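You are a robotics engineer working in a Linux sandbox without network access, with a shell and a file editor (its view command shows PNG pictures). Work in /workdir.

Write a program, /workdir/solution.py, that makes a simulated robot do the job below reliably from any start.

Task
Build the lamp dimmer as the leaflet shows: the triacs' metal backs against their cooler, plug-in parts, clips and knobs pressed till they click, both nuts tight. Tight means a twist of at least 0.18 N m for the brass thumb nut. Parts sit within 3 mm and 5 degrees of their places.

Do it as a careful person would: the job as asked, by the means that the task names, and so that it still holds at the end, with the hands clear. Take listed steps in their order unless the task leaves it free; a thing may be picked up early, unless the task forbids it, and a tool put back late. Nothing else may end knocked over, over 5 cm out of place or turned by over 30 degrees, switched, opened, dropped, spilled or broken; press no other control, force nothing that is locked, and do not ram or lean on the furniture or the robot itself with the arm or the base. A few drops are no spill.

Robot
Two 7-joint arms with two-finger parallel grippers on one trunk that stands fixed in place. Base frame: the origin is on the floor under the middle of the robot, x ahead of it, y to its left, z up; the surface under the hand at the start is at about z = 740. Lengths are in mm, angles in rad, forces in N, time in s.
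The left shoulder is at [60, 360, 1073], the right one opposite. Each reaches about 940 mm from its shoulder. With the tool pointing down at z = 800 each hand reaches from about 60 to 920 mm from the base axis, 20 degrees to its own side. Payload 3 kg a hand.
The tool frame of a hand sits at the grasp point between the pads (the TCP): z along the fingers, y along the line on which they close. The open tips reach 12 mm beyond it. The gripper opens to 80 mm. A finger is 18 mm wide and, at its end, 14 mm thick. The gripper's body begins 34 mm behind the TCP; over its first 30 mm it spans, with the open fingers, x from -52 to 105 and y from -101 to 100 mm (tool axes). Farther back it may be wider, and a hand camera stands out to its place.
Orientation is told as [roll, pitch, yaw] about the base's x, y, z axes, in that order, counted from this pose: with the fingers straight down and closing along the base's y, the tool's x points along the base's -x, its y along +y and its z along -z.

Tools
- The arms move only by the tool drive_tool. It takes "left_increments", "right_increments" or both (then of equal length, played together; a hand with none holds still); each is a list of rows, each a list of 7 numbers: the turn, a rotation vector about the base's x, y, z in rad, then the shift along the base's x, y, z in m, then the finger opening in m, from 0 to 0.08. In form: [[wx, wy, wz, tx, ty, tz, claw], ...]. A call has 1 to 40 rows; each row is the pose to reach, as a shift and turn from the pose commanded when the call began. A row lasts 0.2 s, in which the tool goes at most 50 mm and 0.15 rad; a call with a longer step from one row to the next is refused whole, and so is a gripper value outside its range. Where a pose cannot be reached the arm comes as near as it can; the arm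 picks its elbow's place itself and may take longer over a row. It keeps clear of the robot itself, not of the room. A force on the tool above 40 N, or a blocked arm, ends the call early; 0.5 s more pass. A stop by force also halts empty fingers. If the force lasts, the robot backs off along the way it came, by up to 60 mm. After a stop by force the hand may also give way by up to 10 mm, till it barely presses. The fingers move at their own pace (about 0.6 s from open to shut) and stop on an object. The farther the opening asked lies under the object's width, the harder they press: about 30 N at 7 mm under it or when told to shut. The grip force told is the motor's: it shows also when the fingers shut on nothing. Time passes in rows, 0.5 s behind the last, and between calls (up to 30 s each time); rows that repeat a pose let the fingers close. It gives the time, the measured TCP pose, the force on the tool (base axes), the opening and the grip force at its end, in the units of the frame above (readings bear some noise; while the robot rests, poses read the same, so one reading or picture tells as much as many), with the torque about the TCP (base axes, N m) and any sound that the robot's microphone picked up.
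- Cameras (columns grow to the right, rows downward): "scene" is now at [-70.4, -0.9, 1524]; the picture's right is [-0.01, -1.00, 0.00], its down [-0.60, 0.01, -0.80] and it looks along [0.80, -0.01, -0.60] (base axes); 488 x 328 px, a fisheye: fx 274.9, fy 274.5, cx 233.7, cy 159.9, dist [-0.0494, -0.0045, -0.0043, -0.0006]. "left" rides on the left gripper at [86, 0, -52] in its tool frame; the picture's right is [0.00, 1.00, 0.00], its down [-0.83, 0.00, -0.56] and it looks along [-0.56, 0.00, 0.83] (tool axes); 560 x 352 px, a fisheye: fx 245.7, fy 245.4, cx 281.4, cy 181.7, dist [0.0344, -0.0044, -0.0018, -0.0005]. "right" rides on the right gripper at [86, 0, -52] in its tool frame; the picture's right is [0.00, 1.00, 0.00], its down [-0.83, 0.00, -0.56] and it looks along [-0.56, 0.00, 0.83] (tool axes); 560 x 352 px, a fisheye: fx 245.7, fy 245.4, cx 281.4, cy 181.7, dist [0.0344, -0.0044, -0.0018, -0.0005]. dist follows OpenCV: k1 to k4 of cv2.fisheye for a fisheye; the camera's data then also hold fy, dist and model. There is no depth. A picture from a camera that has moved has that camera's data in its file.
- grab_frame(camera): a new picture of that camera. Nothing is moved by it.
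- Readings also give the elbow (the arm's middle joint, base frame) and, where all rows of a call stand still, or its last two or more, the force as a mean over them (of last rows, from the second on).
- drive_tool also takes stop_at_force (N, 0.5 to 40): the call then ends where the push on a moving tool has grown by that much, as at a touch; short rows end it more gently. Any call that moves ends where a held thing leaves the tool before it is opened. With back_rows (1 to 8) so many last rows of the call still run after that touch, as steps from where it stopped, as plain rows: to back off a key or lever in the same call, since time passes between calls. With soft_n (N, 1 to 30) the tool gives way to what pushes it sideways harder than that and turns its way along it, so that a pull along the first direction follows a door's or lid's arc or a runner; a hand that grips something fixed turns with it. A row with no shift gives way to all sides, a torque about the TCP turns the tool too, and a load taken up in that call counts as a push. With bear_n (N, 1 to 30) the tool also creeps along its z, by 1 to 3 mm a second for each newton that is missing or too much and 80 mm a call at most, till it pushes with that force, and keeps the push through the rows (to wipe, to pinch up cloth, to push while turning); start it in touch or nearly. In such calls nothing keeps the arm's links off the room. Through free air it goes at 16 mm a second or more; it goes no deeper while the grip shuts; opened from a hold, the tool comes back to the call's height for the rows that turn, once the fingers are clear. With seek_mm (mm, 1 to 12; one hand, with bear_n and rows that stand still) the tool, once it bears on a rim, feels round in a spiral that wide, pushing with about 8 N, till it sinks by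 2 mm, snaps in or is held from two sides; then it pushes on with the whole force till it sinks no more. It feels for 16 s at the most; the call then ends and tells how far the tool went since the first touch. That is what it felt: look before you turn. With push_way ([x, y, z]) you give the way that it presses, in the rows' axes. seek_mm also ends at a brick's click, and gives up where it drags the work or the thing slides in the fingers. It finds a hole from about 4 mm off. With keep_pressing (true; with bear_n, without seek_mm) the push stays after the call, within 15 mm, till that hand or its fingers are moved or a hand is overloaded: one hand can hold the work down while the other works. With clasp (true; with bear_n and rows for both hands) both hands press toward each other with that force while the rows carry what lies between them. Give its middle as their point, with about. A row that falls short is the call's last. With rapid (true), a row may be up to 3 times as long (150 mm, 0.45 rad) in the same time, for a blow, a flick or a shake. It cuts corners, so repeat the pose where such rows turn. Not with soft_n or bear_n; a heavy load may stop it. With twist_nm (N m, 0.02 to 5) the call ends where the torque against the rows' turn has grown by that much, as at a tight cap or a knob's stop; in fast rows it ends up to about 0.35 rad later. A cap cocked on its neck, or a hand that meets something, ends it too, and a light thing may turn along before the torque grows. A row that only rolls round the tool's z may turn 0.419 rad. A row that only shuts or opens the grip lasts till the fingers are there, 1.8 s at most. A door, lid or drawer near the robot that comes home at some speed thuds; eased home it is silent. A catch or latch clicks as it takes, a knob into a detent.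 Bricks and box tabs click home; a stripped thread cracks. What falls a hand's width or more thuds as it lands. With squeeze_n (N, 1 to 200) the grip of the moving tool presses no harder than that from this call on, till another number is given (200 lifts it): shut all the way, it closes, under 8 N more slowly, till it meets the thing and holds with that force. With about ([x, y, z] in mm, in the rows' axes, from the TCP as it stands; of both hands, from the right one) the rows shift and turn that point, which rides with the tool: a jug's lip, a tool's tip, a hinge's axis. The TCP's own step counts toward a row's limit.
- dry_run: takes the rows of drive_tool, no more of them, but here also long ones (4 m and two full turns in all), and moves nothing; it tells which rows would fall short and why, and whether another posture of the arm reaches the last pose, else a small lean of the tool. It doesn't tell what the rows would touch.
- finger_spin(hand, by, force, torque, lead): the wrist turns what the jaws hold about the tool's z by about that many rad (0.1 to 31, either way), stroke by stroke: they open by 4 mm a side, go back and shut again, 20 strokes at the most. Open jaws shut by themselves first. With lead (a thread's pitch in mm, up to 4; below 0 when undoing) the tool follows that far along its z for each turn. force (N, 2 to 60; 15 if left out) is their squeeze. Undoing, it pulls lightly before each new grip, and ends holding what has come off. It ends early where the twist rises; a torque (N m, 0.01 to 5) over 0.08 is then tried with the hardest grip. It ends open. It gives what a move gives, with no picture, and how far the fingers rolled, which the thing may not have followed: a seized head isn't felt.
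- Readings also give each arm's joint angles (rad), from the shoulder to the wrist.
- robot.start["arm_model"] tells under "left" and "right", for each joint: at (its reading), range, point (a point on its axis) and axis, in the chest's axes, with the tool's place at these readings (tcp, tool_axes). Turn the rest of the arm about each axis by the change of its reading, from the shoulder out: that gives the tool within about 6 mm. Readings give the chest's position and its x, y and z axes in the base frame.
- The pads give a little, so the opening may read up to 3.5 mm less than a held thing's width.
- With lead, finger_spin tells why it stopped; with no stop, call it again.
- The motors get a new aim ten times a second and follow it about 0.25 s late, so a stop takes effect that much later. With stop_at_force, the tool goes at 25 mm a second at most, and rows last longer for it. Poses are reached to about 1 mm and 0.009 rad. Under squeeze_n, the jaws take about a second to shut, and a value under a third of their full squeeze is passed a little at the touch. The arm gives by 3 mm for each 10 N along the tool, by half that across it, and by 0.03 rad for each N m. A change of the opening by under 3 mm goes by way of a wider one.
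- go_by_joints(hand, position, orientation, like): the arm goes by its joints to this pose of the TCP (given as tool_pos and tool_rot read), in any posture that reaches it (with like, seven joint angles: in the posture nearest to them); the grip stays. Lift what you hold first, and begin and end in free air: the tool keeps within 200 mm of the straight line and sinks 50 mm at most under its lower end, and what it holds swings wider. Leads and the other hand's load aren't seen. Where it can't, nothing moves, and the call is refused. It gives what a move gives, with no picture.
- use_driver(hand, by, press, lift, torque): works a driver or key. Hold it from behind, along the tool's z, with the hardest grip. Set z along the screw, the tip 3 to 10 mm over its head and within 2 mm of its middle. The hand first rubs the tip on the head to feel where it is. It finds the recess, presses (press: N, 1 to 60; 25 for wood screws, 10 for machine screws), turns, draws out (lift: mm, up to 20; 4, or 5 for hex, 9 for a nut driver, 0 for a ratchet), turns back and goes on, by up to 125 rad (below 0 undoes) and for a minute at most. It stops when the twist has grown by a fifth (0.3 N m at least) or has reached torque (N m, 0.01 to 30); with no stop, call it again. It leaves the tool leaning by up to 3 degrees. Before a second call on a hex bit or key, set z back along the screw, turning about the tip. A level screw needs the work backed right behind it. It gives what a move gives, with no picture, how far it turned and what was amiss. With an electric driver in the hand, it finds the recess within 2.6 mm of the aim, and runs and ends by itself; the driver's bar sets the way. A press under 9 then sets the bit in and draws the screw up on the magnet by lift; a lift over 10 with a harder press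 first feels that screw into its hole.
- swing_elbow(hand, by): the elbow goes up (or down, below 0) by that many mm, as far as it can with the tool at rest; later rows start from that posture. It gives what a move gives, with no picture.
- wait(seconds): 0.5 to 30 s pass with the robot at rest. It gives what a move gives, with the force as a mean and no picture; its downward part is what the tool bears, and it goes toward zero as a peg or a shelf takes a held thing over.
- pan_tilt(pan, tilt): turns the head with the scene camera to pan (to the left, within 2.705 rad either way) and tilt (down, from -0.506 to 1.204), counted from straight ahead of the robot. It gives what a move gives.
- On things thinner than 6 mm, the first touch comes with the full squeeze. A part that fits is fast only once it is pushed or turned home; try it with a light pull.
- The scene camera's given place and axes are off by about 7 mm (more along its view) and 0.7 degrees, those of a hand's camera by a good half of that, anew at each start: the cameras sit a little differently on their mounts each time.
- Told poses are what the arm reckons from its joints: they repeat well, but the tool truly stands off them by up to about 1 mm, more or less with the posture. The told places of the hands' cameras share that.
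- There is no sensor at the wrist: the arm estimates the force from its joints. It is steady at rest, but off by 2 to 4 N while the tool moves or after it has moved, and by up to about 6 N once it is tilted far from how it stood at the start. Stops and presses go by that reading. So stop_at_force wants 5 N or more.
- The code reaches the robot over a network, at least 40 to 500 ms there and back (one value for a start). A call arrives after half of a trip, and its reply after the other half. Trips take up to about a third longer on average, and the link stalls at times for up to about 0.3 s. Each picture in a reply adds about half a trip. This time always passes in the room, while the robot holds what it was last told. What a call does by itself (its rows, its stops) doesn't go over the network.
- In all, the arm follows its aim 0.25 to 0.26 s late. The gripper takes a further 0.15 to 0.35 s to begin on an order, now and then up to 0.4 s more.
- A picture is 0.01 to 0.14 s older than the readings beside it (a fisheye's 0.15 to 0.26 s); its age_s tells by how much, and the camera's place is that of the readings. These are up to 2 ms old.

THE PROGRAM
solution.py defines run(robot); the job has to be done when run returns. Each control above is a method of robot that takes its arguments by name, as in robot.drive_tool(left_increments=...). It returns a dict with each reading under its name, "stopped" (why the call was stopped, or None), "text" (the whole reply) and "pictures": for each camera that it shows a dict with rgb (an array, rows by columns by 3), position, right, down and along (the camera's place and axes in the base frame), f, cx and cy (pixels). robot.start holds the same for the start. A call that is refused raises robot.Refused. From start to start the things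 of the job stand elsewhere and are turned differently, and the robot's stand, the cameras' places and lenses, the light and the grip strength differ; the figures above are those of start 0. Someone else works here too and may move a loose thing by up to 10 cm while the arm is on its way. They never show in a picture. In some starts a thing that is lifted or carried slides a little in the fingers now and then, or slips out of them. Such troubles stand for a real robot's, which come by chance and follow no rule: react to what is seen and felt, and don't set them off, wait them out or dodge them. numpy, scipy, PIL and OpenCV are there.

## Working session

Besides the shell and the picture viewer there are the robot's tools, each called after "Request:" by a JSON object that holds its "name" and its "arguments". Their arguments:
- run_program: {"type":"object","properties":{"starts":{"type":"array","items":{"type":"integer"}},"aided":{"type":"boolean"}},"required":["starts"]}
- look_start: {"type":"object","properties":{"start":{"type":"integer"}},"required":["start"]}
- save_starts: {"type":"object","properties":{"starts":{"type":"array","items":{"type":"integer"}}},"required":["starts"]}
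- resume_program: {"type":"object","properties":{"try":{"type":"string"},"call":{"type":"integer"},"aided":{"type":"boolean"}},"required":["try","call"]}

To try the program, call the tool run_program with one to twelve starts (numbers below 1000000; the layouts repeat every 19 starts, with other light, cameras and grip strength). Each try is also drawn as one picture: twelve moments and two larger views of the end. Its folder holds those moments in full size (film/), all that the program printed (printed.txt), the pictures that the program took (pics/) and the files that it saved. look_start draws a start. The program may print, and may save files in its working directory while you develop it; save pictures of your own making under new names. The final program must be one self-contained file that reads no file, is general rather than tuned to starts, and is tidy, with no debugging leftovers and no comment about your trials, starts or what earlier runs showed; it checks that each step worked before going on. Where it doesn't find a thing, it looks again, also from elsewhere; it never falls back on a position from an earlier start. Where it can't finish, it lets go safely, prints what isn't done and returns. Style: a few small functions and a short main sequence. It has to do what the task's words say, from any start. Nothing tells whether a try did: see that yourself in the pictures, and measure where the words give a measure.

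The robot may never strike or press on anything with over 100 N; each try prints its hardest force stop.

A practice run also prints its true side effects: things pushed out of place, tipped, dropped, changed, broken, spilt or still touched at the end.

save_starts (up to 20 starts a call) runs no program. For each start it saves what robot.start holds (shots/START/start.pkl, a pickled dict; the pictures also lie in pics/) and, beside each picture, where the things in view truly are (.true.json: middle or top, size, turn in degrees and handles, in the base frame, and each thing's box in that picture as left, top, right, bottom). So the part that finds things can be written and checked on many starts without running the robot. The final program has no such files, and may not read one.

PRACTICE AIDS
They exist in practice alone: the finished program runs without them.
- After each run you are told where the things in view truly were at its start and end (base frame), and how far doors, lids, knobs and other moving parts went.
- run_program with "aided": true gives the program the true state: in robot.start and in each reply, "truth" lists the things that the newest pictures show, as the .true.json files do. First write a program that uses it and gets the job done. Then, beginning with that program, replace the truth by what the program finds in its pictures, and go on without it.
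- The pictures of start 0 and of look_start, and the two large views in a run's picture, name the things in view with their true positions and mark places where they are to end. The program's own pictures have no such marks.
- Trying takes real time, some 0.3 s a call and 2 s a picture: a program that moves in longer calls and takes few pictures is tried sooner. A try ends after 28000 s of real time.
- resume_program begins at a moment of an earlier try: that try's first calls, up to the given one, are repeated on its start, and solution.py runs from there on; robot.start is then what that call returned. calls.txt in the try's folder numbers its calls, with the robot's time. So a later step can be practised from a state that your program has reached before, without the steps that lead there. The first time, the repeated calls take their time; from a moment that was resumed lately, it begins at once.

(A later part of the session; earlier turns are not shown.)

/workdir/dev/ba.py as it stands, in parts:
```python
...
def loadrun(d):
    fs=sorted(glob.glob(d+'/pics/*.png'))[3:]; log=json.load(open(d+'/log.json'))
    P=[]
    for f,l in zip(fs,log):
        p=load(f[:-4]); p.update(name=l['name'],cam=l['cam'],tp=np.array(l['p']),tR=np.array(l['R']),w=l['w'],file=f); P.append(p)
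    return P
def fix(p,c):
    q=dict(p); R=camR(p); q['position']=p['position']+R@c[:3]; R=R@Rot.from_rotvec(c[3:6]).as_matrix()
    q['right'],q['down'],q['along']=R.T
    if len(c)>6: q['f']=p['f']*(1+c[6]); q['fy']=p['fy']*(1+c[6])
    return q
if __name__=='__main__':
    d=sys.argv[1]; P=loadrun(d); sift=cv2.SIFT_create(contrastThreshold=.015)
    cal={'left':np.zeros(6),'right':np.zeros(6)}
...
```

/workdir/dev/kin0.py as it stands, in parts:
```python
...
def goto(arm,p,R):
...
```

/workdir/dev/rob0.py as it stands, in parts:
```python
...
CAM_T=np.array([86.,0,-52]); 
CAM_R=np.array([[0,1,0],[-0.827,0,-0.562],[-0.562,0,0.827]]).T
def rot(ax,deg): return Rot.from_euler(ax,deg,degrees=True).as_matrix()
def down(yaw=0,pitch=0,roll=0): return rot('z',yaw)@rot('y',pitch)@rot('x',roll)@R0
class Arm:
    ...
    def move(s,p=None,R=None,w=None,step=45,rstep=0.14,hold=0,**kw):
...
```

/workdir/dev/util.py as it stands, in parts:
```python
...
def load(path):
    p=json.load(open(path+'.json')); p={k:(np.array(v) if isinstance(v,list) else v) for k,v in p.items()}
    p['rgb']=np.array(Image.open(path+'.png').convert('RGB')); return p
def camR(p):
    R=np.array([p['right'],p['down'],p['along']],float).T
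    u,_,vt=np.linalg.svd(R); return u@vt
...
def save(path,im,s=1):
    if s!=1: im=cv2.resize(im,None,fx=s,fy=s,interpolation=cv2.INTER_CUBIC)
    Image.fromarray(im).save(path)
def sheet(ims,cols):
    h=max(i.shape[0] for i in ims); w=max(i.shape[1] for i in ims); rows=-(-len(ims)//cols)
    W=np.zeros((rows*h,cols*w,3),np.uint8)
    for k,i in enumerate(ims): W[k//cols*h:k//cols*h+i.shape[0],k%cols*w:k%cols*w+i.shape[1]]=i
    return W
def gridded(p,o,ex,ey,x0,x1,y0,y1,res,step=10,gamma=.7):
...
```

View /workdir/tmp/a.png

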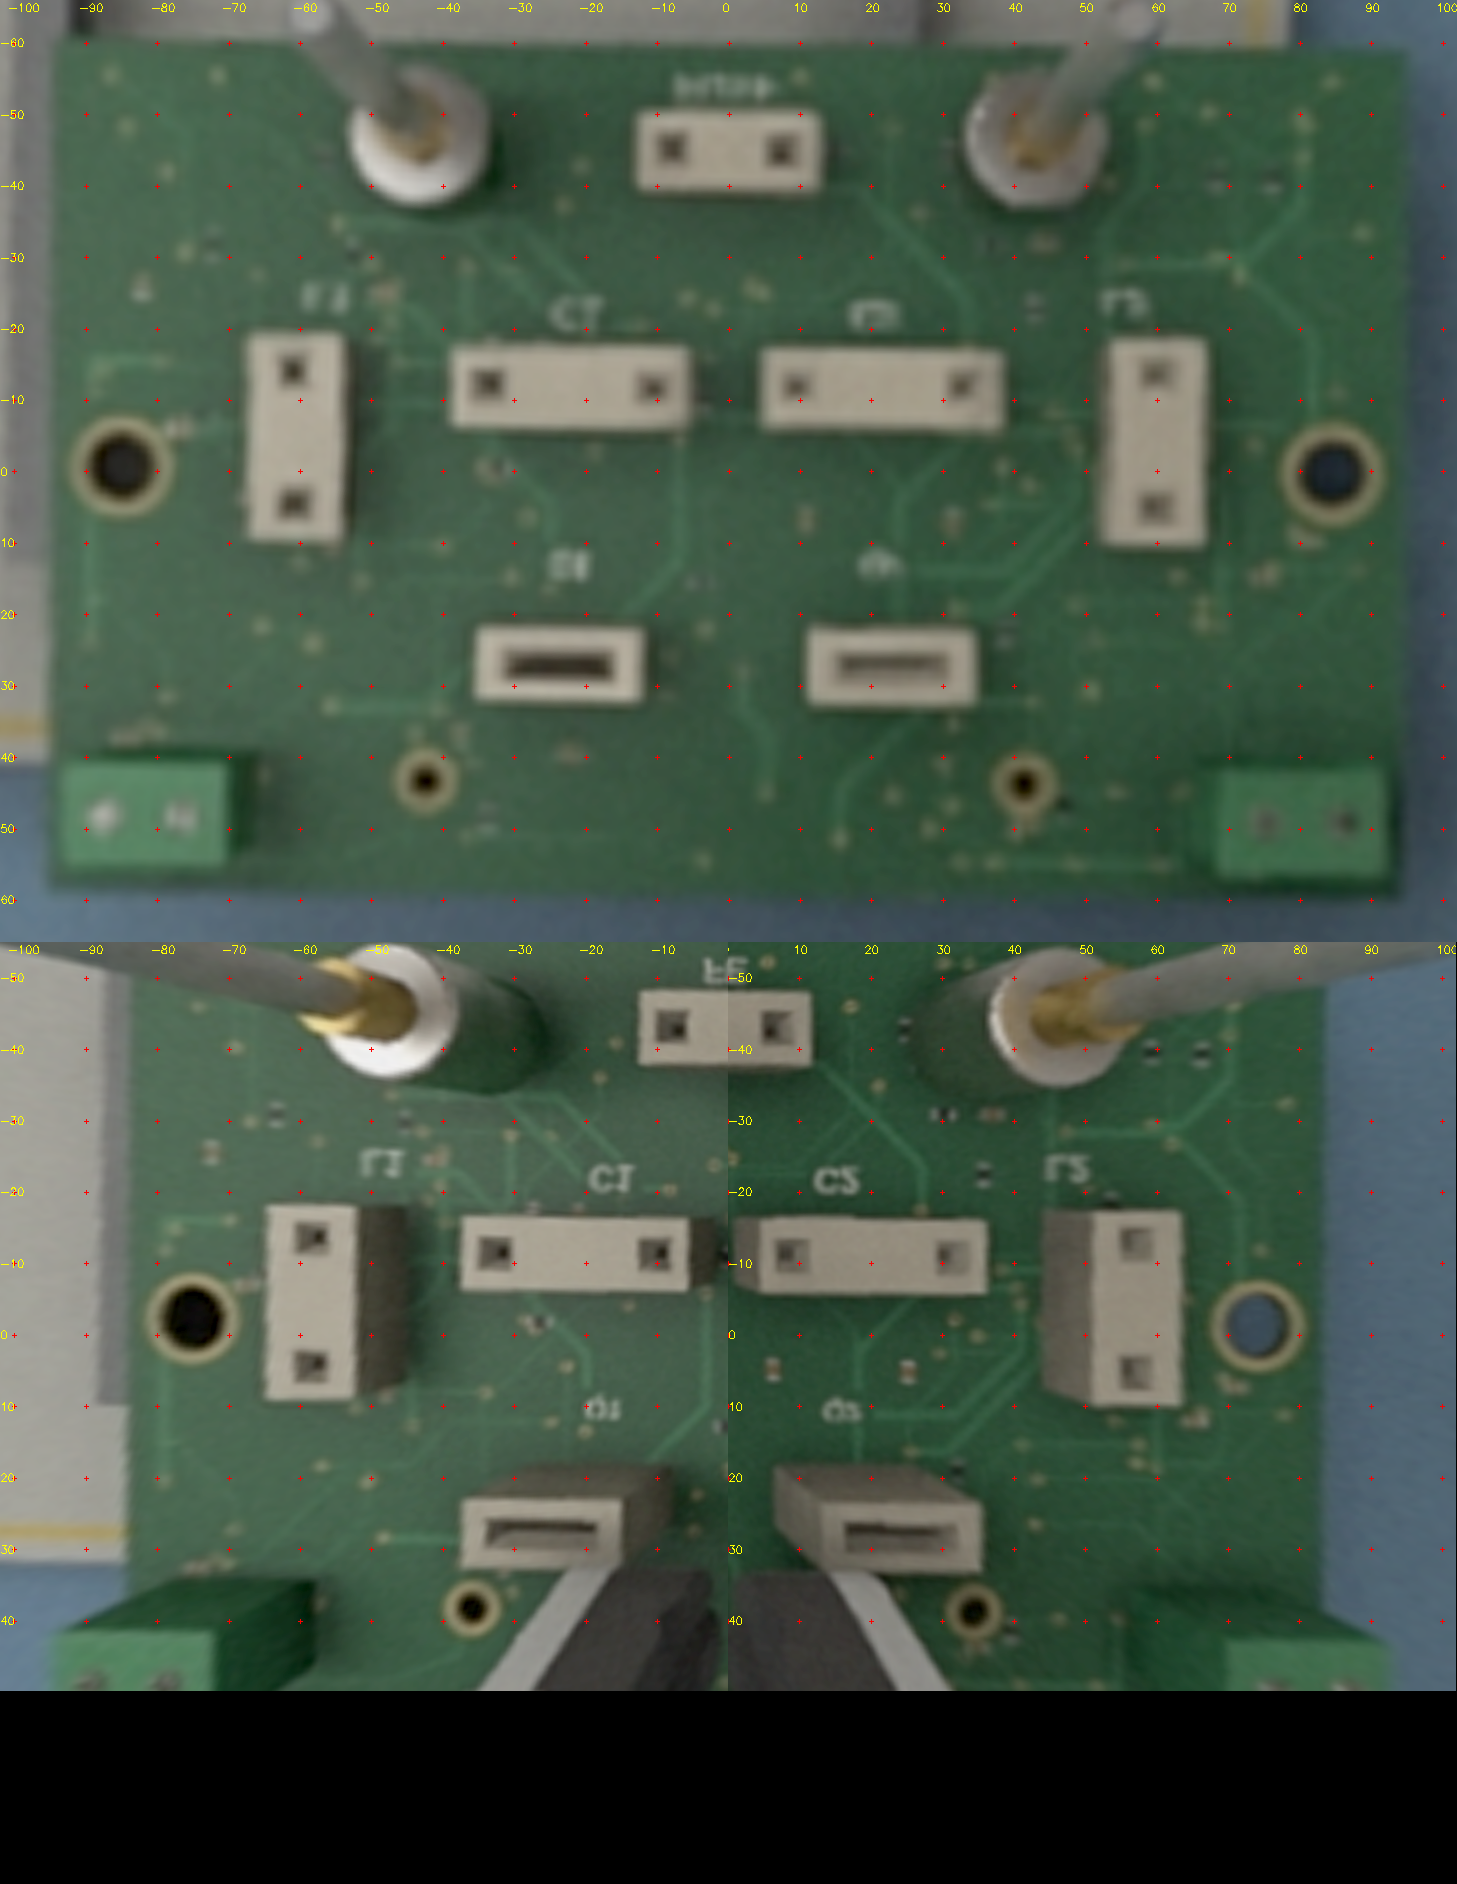

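```bash
cd /workdir
python3 -c "
import sys; sys.path.insert(0,'dev')
from ba import *
d='runs/007_start11'; P=loadrun(d); cal=pickle.load(open(d+'/cal.pkl','rb')); P=[fix(p,cal[p['cam']]) for p in P]
ex=np.array([0,-1,0]); ey=np.array([1,0,0])
A=gridded(P[1],[555,15,756],ex,ey,-125,125,-90,90,.32)
B=gridded(P[6],[555,15,756],ex,ey,-125,125,-90,90,.32)
C=gridded(P[16],[555,15,748],ex,ey,120,370,-160,20,.32)
D=gridded(P[25],[555,15,748],ex,ey,-395,-145,-160,20,.32)
save('tmp/a.png',sheet([A,B,C,D],2))
"
```

```text
(no output)
```

View /workdir/tmp/a.png

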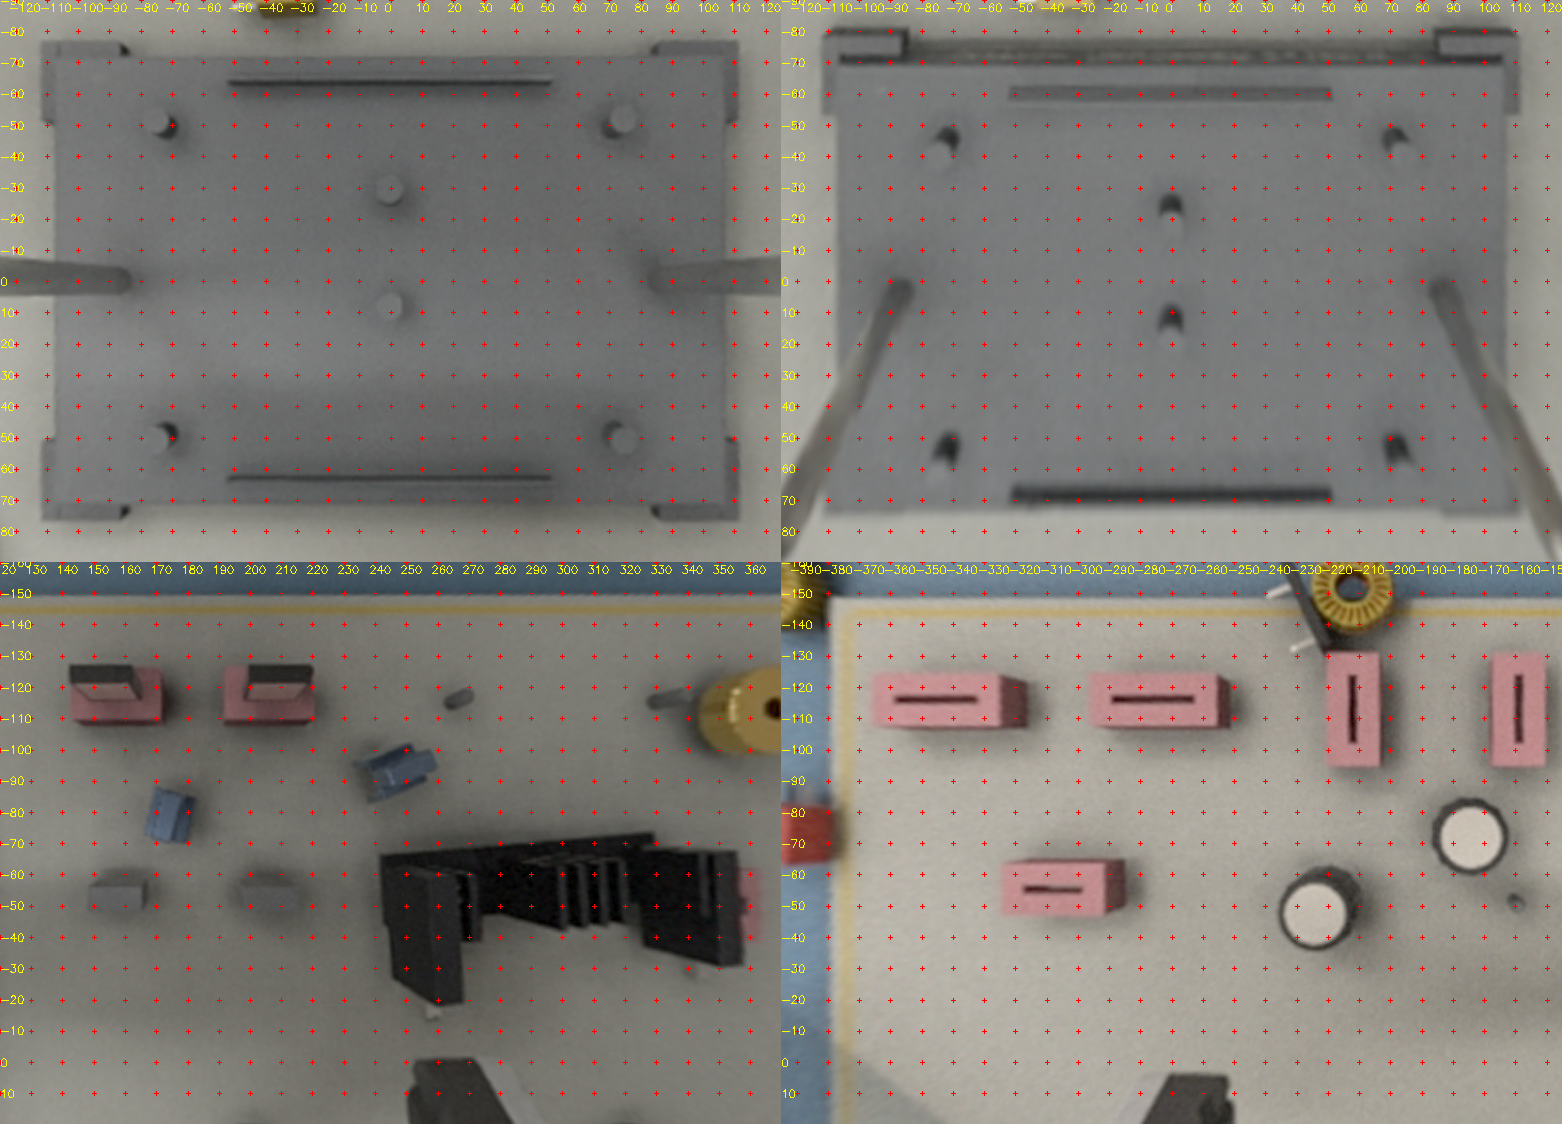

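```bash
cd /workdir; python3 -c "
import sys; sys.path.insert(0,'dev')
from ba import *
d='runs/007_start11'; P=loadrun(d); cal=pickle.load(open(d+'/cal.pkl','rb')); P=[fix(p,cal[p['cam']]) for p in P]
from scipy.spatial.transform import Rotation as Rot
a=np.radians(-54); ex=np.array([np.cos(a),np.sin(a),0]); ey=np.array([-np.sin(a),np.cos(a),0])
save('tmp/a.png',sheet([gridded(P[k],[647,374,816],ex,ey,-120,120,-85,85,.3,step=20,gamma=1) for k in (27,28,30,31)],2))
"
cat dev/rob0.py dev/kin0.py > solution.py
cat >> solution.py <<'EOF'
import json
def run(robot):
    L=Arm(robot,'left'); Rr=Arm(robot,'right')
    log=[]
    def view(A,name,target,dist,yaw,pitch,w=80,off=12):
        R=down(yaw,pitch); d=R@rot('y',off)@CAM_R[:,2]
        c=np.array(target)-d*dist; p=c-R@CAM_T
        goto(A,p,R); A.move(w=w,hold=3)
        robot.grab_frame(camera=A.side)
        log.append(dict(name=name,cam=A.side,p=A.mp.tolist(),R=A.mR.tolist(),w=A.r[A.side+'_width']))
    def show(name,H,V,pos,yaw,w,sq,dz=15,dy=0):
        s=1 if V is L else -1
        home=[500,-s*220,1100]
        goto(H,[pos[0],pos[1],900],down(yaw)); H.move(w=w,hold=2)
        H.move(pos,hold=1,step=25)
        r=H.move(w=0,hold=6,squeeze_n=sq); print(name,r[H.side+'_width'],r[H.side+'_grip_force'])
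        H.move([pos[0],pos[1],900],step=20)
        goto(H,home,down(0))
        H.move([500,-s*(15+dy),1100])
        H.move([500,-s*(5+dy),1052+dz])
        for y in [0,s*45,s*90,s*135,s*180]:
            H.move(R=down(y),hold=3)
            robot.grab_frame(camera=V.side)
            log.append(dict(name=name,cam=V.side,p=H.mp.tolist(),R=H.mR.tolist(),w=H.r[H.side+'_width']))
        H.move([500,-s*(15+dy),1100],down(s*90)); H.move(R=down(0))
        H.move([500,-s*(15+dy),1055+dz],down(0,0,s*50),hold=3)
        robot.grab_frame(camera=V.side)
        log.append(dict(name=name,cam=V.side,p=H.mp.tolist(),R=H.mR.tolist(),w=H.r[H.side+'_width']))
        H.move(home); 
        goto(H,[pos[0],pos[1],900],down(yaw))
        H.move(np.array(pos)+[0,0,.7],step=20)
        H.move(w=w,hold=3); H.move([pos[0],pos[1],900])
    C=np.array([605,65,760.])
    goto(L,[500,350,1050],down(0))
    for yaw,pitch,dist,w in [(0,0,240,80),(0,22,170,60),(60,10,200,40),(120,10,200,20),(170,10,200,0),(-70,10,200,80),(0,-20,260,80)]:
        view(Rr,'base',C,dist,yaw,pitch,w)
    view(Rr,'cooler',[551,-240,775],120,0,22); view(Rr,'cooler',[551,-240,775],150,90,0); view(Rr,'cooler',[551,-240,775],150,170,0);
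    view(Rr,'clip',[550,-120,770],110,0,22); view(Rr,'clip',[550,-120,770],150,90,0)
    goto(Rr,[500,-350,1050],down(0))
    for yaw,pitch,dist,w in [(0,0,240,80),(0,22,170,60),(-60,10,200,40),(-120,10,200,20),(-170,10,200,0),(70,10,200,80),(0,-20,260,80)]:
        view(L,'base',C,dist,yaw,pitch,w)
    r=goto(L,[500,200,985],down(90,90))
    L.move([500,15,985])
    show('clip',Rr,L,[550,-95,783],90,30,15,18,-10)
    show('cooler',Rr,L,[551,-240,795],90,50,30,25,15)
    json.dump(log,open('log.json','w'))
EOF
```

```text
(no output)
```

View /workdir/tmp/a.png

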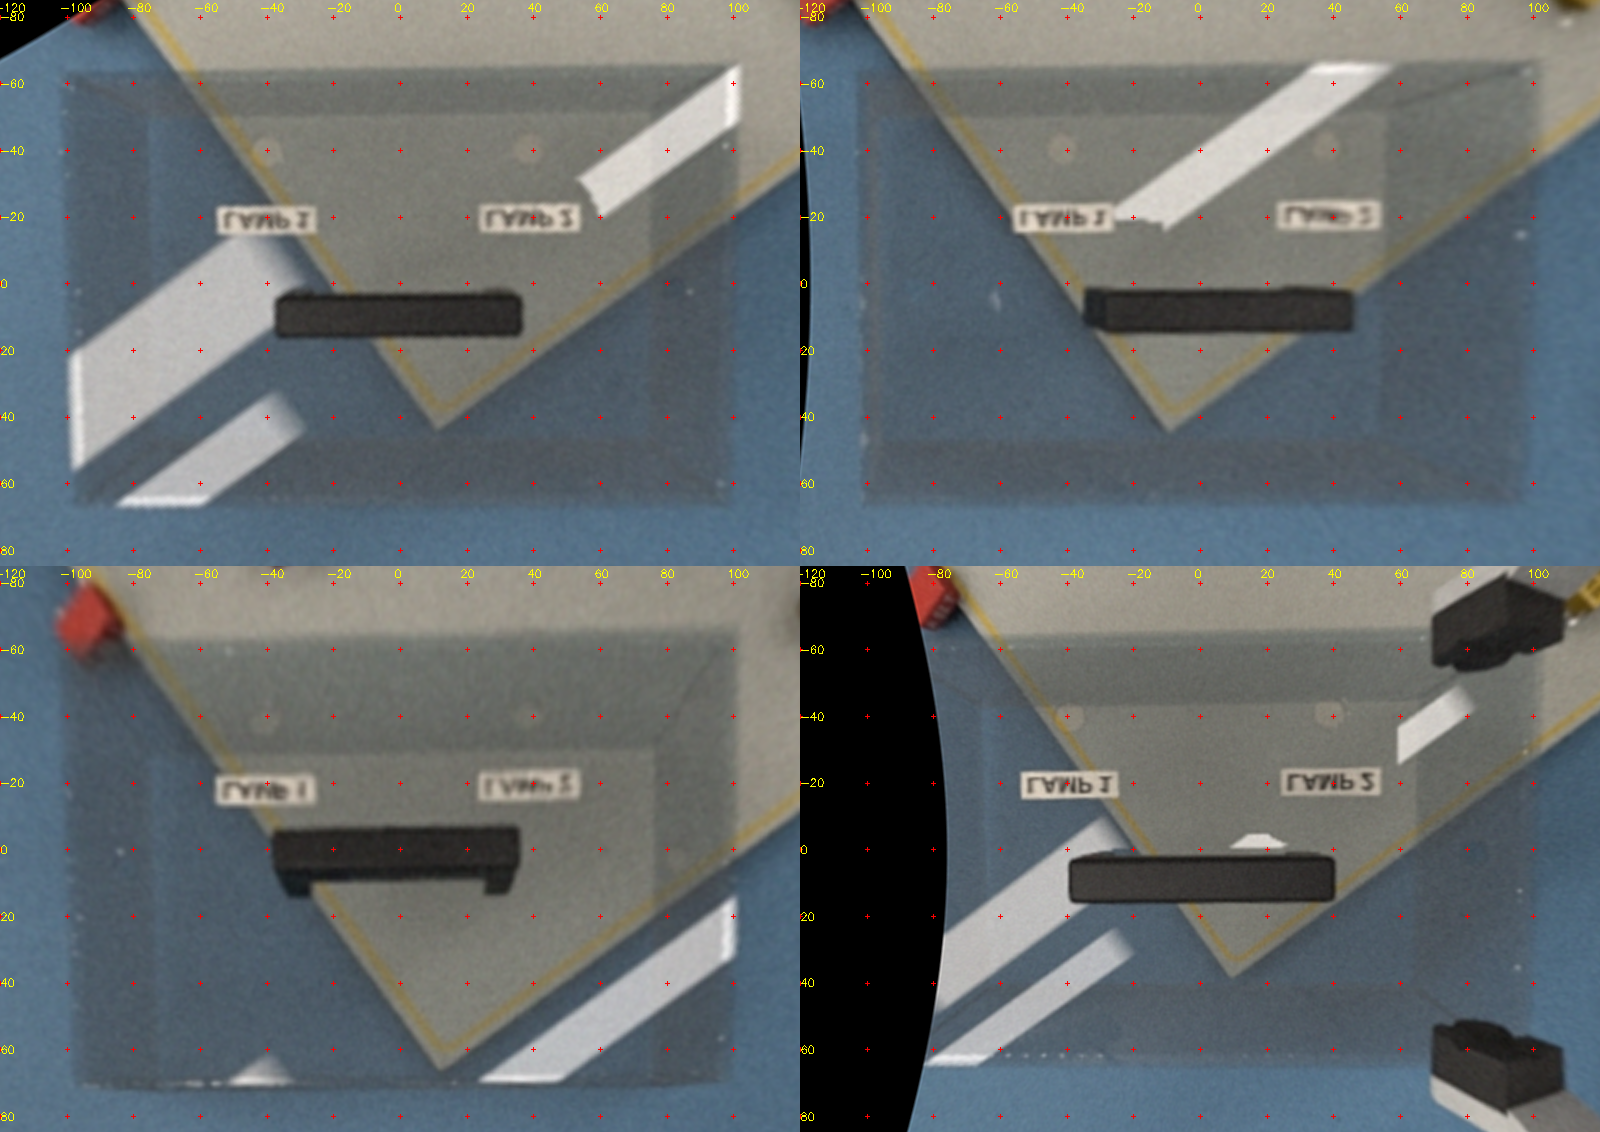

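Request:
{"name": "run_program", "arguments": {"starts": [14]}}

```text
start 14: the program ran to its end; ended at 176 s after 115 calls; force stops 0; side effects: none; picture: runs/008_start14/film.png
truly, at the start (base frame, mm): dimmer board middle [689.0, -177.0, 795.0], turned -37.0 degrees; triac cooler middle [551.0, -240.0, 771.0], turned -90.0 degrees; dimmer cover middle [719.0, 390.0, 793.0], turned -72.0 degrees; power triac middle [490.0, -95.0, 766.0], turned -90.0 degrees; power triac middle [490.0, -140.0, 766.0], turned -90.0 degrees; spring clip middle [550.0, -95.0, 763.0], turned -90.0 degrees; spring clip middle [550.0, -140.0, 763.0], turned -90.0 degrees; ring choke middle [485.0, 452.0, 753.0], turned -99.0 degrees; ring choke middle [692.0, 234.0, 755.0], turned -125.0 degrees; mains capacitor middle [446.0, 72.0, 749.0], turned 113.0 degrees; mains capacitor middle [466.0, 312.0, 753.0], turned 50.0 degrees; plug-in fuse middle [716.0, 121.0, 753.0], turned -117.0 degrees; brass thumb nut middle [490.0, -200.0, 755.0], turned 90.0 degrees; brass thumb nut middle [443.0, -235.0, 749.0], turned 53.0 degrees; dimmer knob middle [529.0, 227.0, 756.0], turned -172.0 degrees; dimmer knob middle [526.0, 343.0, 756.0], turned 36.0 degrees
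truly, at the end (base frame, mm): dimmer board middle [695.0, -181.0, 795.0], turned -28.0 degrees; triac cooler middle [551.0, -240.0, 771.0], turned -90.0 degrees; dimmer cover middle [719.0, 390.0, 793.0], turned -72.0 degrees; power triac middle [490.0, -95.0, 766.0], turned -90.0 degrees; power triac middle [490.0, -140.0, 766.0], turned -90.0 degrees; spring clip middle [550.0, -95.0, 763.0], turned -90.0 degrees; spring clip middle [550.0, -140.0, 763.0], turned -90.0 degrees; ring choke middle [485.0, 452.0, 753.0], turned -99.0 degrees; ring choke middle [692.0, 234.0, 755.0], turned -125.0 degrees; mains capacitor middle [466.0, 312.0, 753.0], turned 50.0 degrees; brass thumb nut middle [490.0, -200.0, 755.0], turned 90.0 degrees; brass thumb nut middle [443.0, -235.0, 749.0], turned 53.0 degrees; dimmer knob middle [529.0, 227.0, 756.0], turned -172.0 degrees; dimmer knob middle [526.0, 343.0, 756.0], turned 36.0 degrees; dimmer base middle [605.0, 65.0, 792.0], turned -90.0 degrees; dimmer kitting board middle [605.0, 65.0, 752.0], turned -90.0 degrees
goto right [665.  65. 850.] e 0.0029 [0.55 1.2  0.02 0.68 0.18 1.58 0.53] [-0.04  0.1   0.14 -0.18 -0.14  0.08  0.04] [-0.3  0.   0.2] 0.24 7.6 
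clip 5.2 15.1
cooler 23.9 28.0
```

```bash
cd /workdir; sed -i "s/    d=sys.argv\[1\]; P=loadrun(d);/    d=sys.argv[1]; P=[p for p in loadrun(d) if len(sys.argv)<3 or p['name']=='base'];/" dev/ba.py; python3 dev/ba.py runs/008_start14 b | tail -3; python3 -c "
import sys; sys.path.insert(0,'dev')
from ba import *
d='runs/008_start14'; P=loadrun(d); cal=pickle.load(open(d+'/cal.pkl','rb')); P=[fix(p,cal[p['cam']]) for p in P]
print([(i,p['name'],p['cam']) for i,p in enumerate(P)][7:],[p['w'] for p in P])
ims=[]
for k,ax,off in [(19,0,0),(21,1,-7),(23,0,0),(20,0,0)]:
    p=P[k]; R=p['tR']; n=1-ax; s=np.sign((p['position']-p['tp'])@R[:,n])
    ims.append(gridded(p,p['tp']+R[:,n]*s*abs(off),R[:,ax],R[:,2],-16,16,-4,40,.08,step=5,gamma=.55))
A=sheet(ims,4); ims=[]
for k,ax,off in [(25,0,12),(29,0,12),(27,1,46),(30,0,0)]:
    p=P[k]; R=p['tR']; n=1-ax; s=np.sign((p['position']-p['tp'])@R[:,n])
    ims.append(gridded(p,p['tp']+R[:,n]*s*abs(off),R[:,ax],R[:,2],-56,56,-8,52,.14,step=5,gamma=.45))
B=sheet(ims,2)
save('tmp/a.png',np.vstack([A,B[:,:A.shape[1]]]))
"
```

```text
1606 0.2678649663175611 [-2.4073e+00  4.0037e+00 -6.0583e+00 -2.3000e-03  6.7000e-03  3.0000e-03
  4.0285e+00 -4.3630e+00  7.0830e+00 -7.0000e-04 -1.2000e-03 -7.0000e-04] [0.154  0.1321 0.3735 0.0005 0.0009 0.0016 0.1612 0.1299 0.3641 0.0005
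 0.0009 0.0017]
[(7, 'cooler', 'right'), (8, 'cooler', 'right'), (9, 'cooler', 'right'), (10, 'clip', 'right'), (11, 'clip', 'right'), (12, 'base', 'left'), (13, 'base', 'left'), (14, 'base', 'left'), (15, 'base', 'left'), (16, 'base', 'left'), (17, 'base', 'left'), (18, 'base', 'left'), (19, 'clip', 'left'), (20, 'clip', 'left'), (21, 'clip', 'left'), (22, 'clip', 'left'), (23, 'clip', 'left'), (24, 'clip', 'left'), (25, 'cooler', 'left'), (26, 'cooler', 'left'), (27, 'cooler', 'left'), (28, 'cooler', 'left'), (29, 'cooler', 'left'), (30, 'cooler', 'left')] [80.0, 60.1, 39.9, 19.9, 0.0, 79.8, 79.8, 79.8, 79.8, 79.8, 79.8, 79.8, 80.0, 60.1, 39.9, 19.9, 0.0, 79.6, 79.6, 5.2, 5.2, 5.2, 5.2, 5.2, 5.2, 23.9, 23.9, 23.9, 23.9, 23.9, 23.9]Traceback (most recent call last):
  File "<string>", line 15, in <module>
    save('tmp/a.png',np.vstack([A,B[:,:A.shape[1]]]))
                     ~~~~~~~~~^^^^^^^^^^^^^^^^^^^^^^
    return _nx.concatenate(arrs, 0, dtype=dtype, casting=casting)
           ~~~~~~~~~~~~~~~^^^^^^^^^^^^^^^^^^^^^^^^^^^^^^^^^^^^^^^
ValueError: all the input array dimensions except for the concatenation axis must match exactly, but along dimension 1, the array at index 0 has size 1600 and the array at index 1 has size 1598
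```

View /workdir/tmp/a.png

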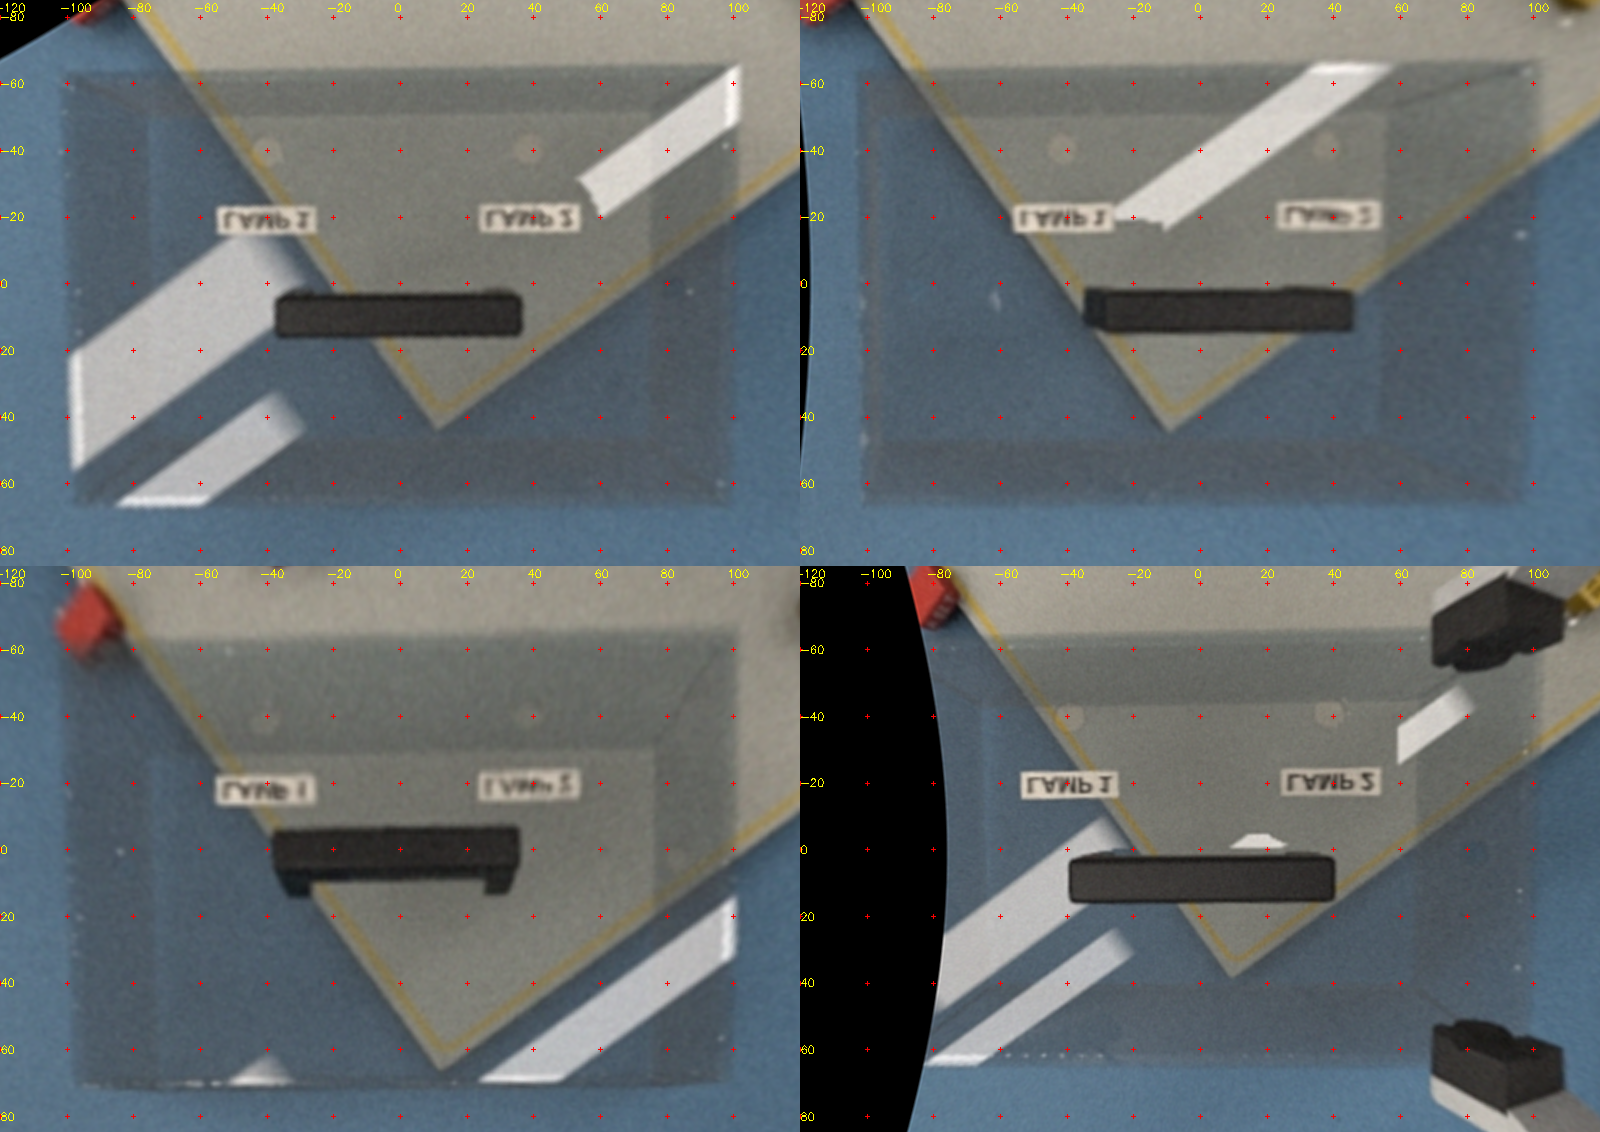

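```bash
cd /workdir
python3 -c "
import sys; sys.path.insert(0,'dev')
from ba import *
d='runs/008_start14'; P=loadrun(d); cal=pickle.load(open(d+'/cal.pkl','rb')); P=[fix(p,cal[p['cam']]) for p in P]
ims=[]
for k,ax,off in [(19,0,0),(21,1,-7),(23,0,0),(20,0,0)]:
    p=P[k]; R=p['tR']; n=1-ax; s=np.sign((p['position']-p['tp'])@R[:,n])
    ims.append(gridded(p,p['tp']+R[:,n]*s*abs(off),R[:,ax],R[:,2],-16,16,-4,40,.08,step=5,gamma=.55))
A=sheet(ims,4); ims=[]
for k,ax,off in [(25,0,12),(29,0,12),(27,1,46),(30,0,0)]:
    p=P[k]; R=p['tR']; n=1-ax; s=np.sign((p['position']-p['tp'])@R[:,n])
    ims.append(gridded(p,p['tp']+R[:,n]*s*abs(off),R[:,ax],R[:,2],-56,56,-8,52,.14,step=5,gamma=.45))
B=sheet(ims,2)
save('tmp/a.png',np.vstack([A[:,:B.shape[1]],B]))
"
```

```text
(no output)
```

View /workdir/tmp/a.png

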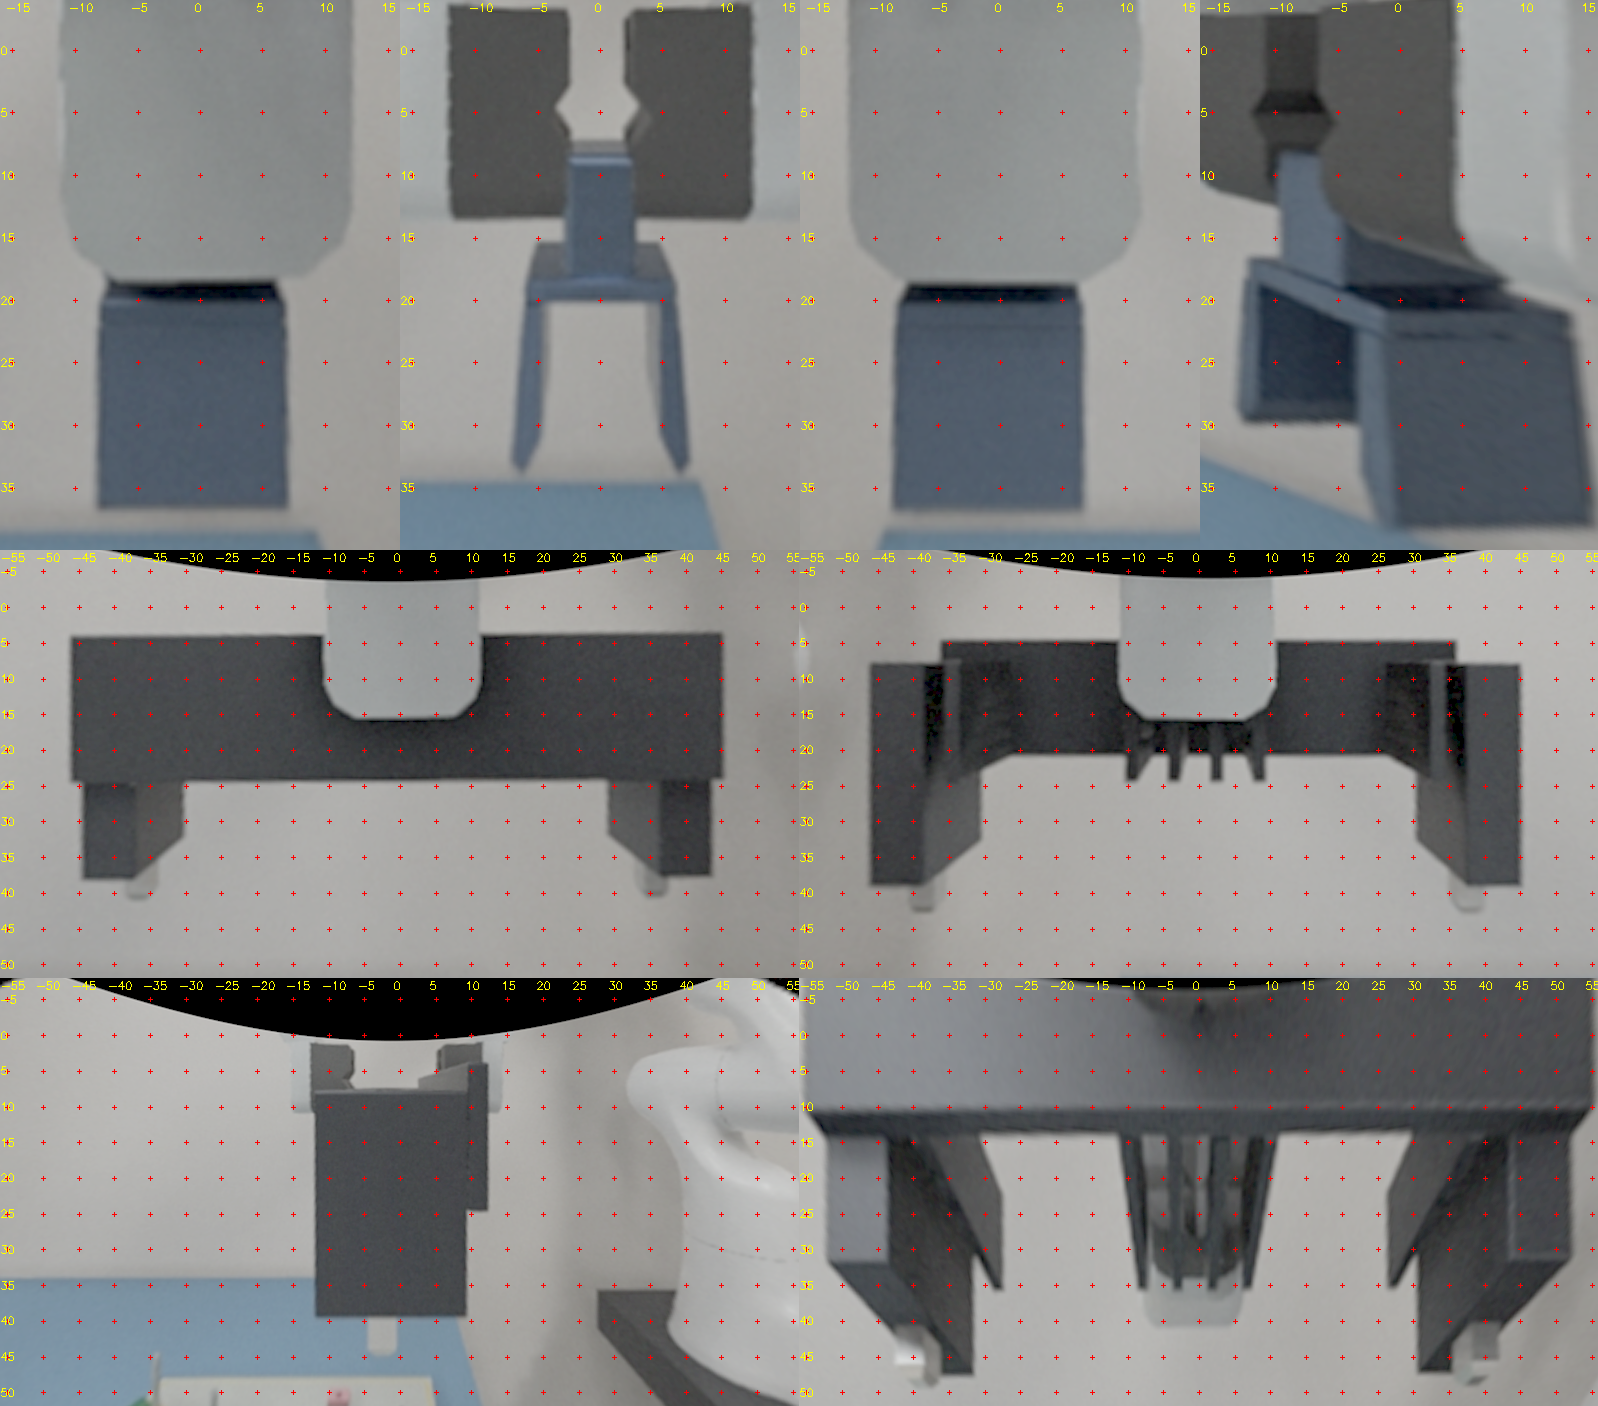

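```bash
cd /workdir
python3 -c "
import sys; sys.path.insert(0,'dev')
from ba import *
np.set_printoptions(suppress=True,linewidth=200)
for d in ['runs/007_start11','runs/008_start14']:
  P=loadrun(d)
  for c in ('left','right'):
    t=np.array([p['tR'].T@(p['position']-p['tp']) for p in P if p['cam']==c and p['name'] in('base','board','hold','cover')]); r=np.array([Rot.from_matrix(p['tR'].T@camR(p)).as_rotvec() for p in P if p['cam']==c and p['name'] in('base','board','hold','cover')])
    print(c,t.mean(0).round(2),t.std(0).round(2),r.mean(0).round(4),r.std(0).round(4))
for s in range(19):
    st=pickle.load(open(f'shots/{s}/start.pkl','rb')); p=st['pictures']['left']; q=st['pictures']['right']
    print(s,(p['position']-st['left_tool_pos']).round(1),(q['position']-st['right_tool_pos']).round(1),p['f'],q['f'],p['cx'],p['cy'],p['rgb'].shape,p['dist'][:2],st['pictures']['scene']['rgb'].shape)
d='runs/007_start11'; P=loadrun(d); cal=pickle.load(open(d+'/cal.pkl','rb')); P=[fix(p,cal[p['cam']]) for p in P]
ims=[]
for k in (0,3,4,18,21,22):
    ims.append(cv2.resize((255*(P[k]['rgb'][222:352,150:410]/255)**.6).astype(np.uint8),None,fx=2.1,fy=2.1,interpolation=cv2.INTER_CUBIC))
ex=np.array([0,-1,0]); ez=np.array([0,0,-1]); ey=np.array([1,0,0])
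ims.append(gridded(P[6],[555,15,748],ex,ez,60,130,-100,0,.2).transpose(1,0,2))
a=np.radians(-91); bx=np.array([np.cos(a),np.sin(a),0]); by=np.array([-np.sin(a),np.cos(a),0])
ims.append(gridded(P[12],np.array([660,-283,758])-by*42,bx,ez,-10,95,-80,5,.2))
p=load('runs/005_start18/pics/088_left'); q=load('runs/005_start18/pics/101_left')
ims.append(cv2.resize(np.hstack([p['rgb'][90:190,240:340],q['rgb'][70:170,245:345]]),None,fx=2.7,fy=2.7,interpolation=cv2.INTER_CUBIC))
save('tmp/a.png',sheet(ims,3))
"
```

```text
left [ 86.26   0.14 -50.54] [0.34 0.29 0.23] [-0.4675 -0.4684  1.5199] [0.0007 0.0007 0.0006]
right [ 87.16   0.09 -51.57] [0.26 0.18 0.19] [-0.4676 -0.468   1.52  ] [0.0008 0.0007 0.0005]
left [ 86.33   0.02 -50.26] [0.54 0.27 0.17] [-0.4679 -0.4678  1.519 ] [0.0007 0.0006 0.0008]
right [ 86.69  -0.03 -52.08] [0.27 0.36 0.1 ] [-0.4681 -0.4675  1.5193] [0.0009 0.0005 0.0005]
0 [-86.   -0.3  50.4] [-85.9   0.   51.9] 245.7 245.7 281.4 181.7 (352, 560, 3) [ 0.0344 -0.0044] (328, 488, 3)
1 [-86.2   0.1  50.6] [-86.6   0.3  52.1] 245.7 245.7 281.4 181.7 (352, 560, 3) [ 0.0344 -0.0044] (328, 488, 3)
2 [-86.4   0.3  50.3] [-86.7   0.2  52.2] 245.7 245.7 281.4 181.7 (352, 560, 3) [ 0.0344 -0.0044] (328, 488, 3)
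3 [-86.7  -0.4  49.9] [-86.4  -0.3  52.1] 245.7 245.7 281.4 181.7 (352, 560, 3) [ 0.0344 -0.0044] (328, 488, 3)
4 [-86.6  -0.1  49.9] [-86.9   0.   51.9] 245.7 245.7 281.4 181.7 (352, 560, 3) [ 0.0344 -0.0044] (328, 488, 3)
5 [-86.6   0.1  49.8] [-86.8  -0.3  52.2] 245.7 245.7 281.4 181.7 (352, 560, 3) [ 0.0344 -0.0044] (328, 488, 3)
6 [-86.2   0.3  50.5] [-86.3   0.4  52. ] 245.7 245.7 281.4 181.7 (352, 560, 3) [ 0.0344 -0.0044] (328, 488, 3)
7 [-85.9  -0.2  49.9] [-86.1   0.3  51.8] 245.7 245.7 281.4 181.7 (352, 560, 3) [ 0.0344 -0.0044] (328, 488, 3)
8 [-86.5  -0.4  50.8] [-86.   -0.3  52. ] 245.7 245.7 281.4 181.7 (352, 560, 3) [ 0.0344 -0.0044] (328, 488, 3)
9 [-86.9   0.1  50.2] [-86.7  -0.4  51.9] 245.7 245.7 281.4 181.7 (352, 560, 3) [ 0.0344 -0.0044] (328, 488, 3)
10 [-86.7   0.3  50.1] [-86.4  -0.3  52.3] 245.7 245.7 281.4 181.7 (352, 560, 3) [ 0.0344 -0.0044] (328, 488, 3)
11 [-86.6   0.5  50.2] [-87.3  -0.2  51.6] 245.7 245.7 281.4 181.7 (352, 560, 3) [ 0.0344 -0.0044] (328, 488, 3)
12 [-86.9  -0.2  49.7] [-86.6  -0.3  51.8] 245.7 245.7 281.4 181.7 (352, 560, 3) [ 0.0344 -0.0044] (328, 488, 3)
13 [-86.9   0.   49.8] [-86.5  -0.3  52.2] 245.7 245.7 281.4 181.7 (352, 560, 3) [ 0.0344 -0.0044] (328, 488, 3)
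14 [-86.9   0.1  50.2] [-86.6  -0.4  52.1] 245.7 245.7 281.4 181.7 (352, 560, 3) [ 0.0344 -0.0044] (328, 488, 3)
15 [-86.6   0.6  49.7] [-87.   -0.1  51.9] 245.7 245.7 281.4 181.7 (352, 560, 3) [ 0.0344 -0.0044] (328, 488, 3)
16 [-86.4  -0.2  49.6] [-86.5  -0.3  52.1] 245.7 245.7 281.4 181.7 (352, 560, 3) [ 0.0344 -0.0044] (328, 488, 3)
17 [-86.5   0.2  50.1] [-86.5   0.4  51.8] 245.7 245.7 281.4 181.7 (352, 560, 3) [ 0.0344 -0.0044] (328, 488, 3)
18 [-86.4  -0.4  49.8] [-85.8  -0.3  52.1] 245.7 245.7 281.4 181.7 (352, 560, 3) [ 0.0344 -0.0044] (328, 488, 3)
```

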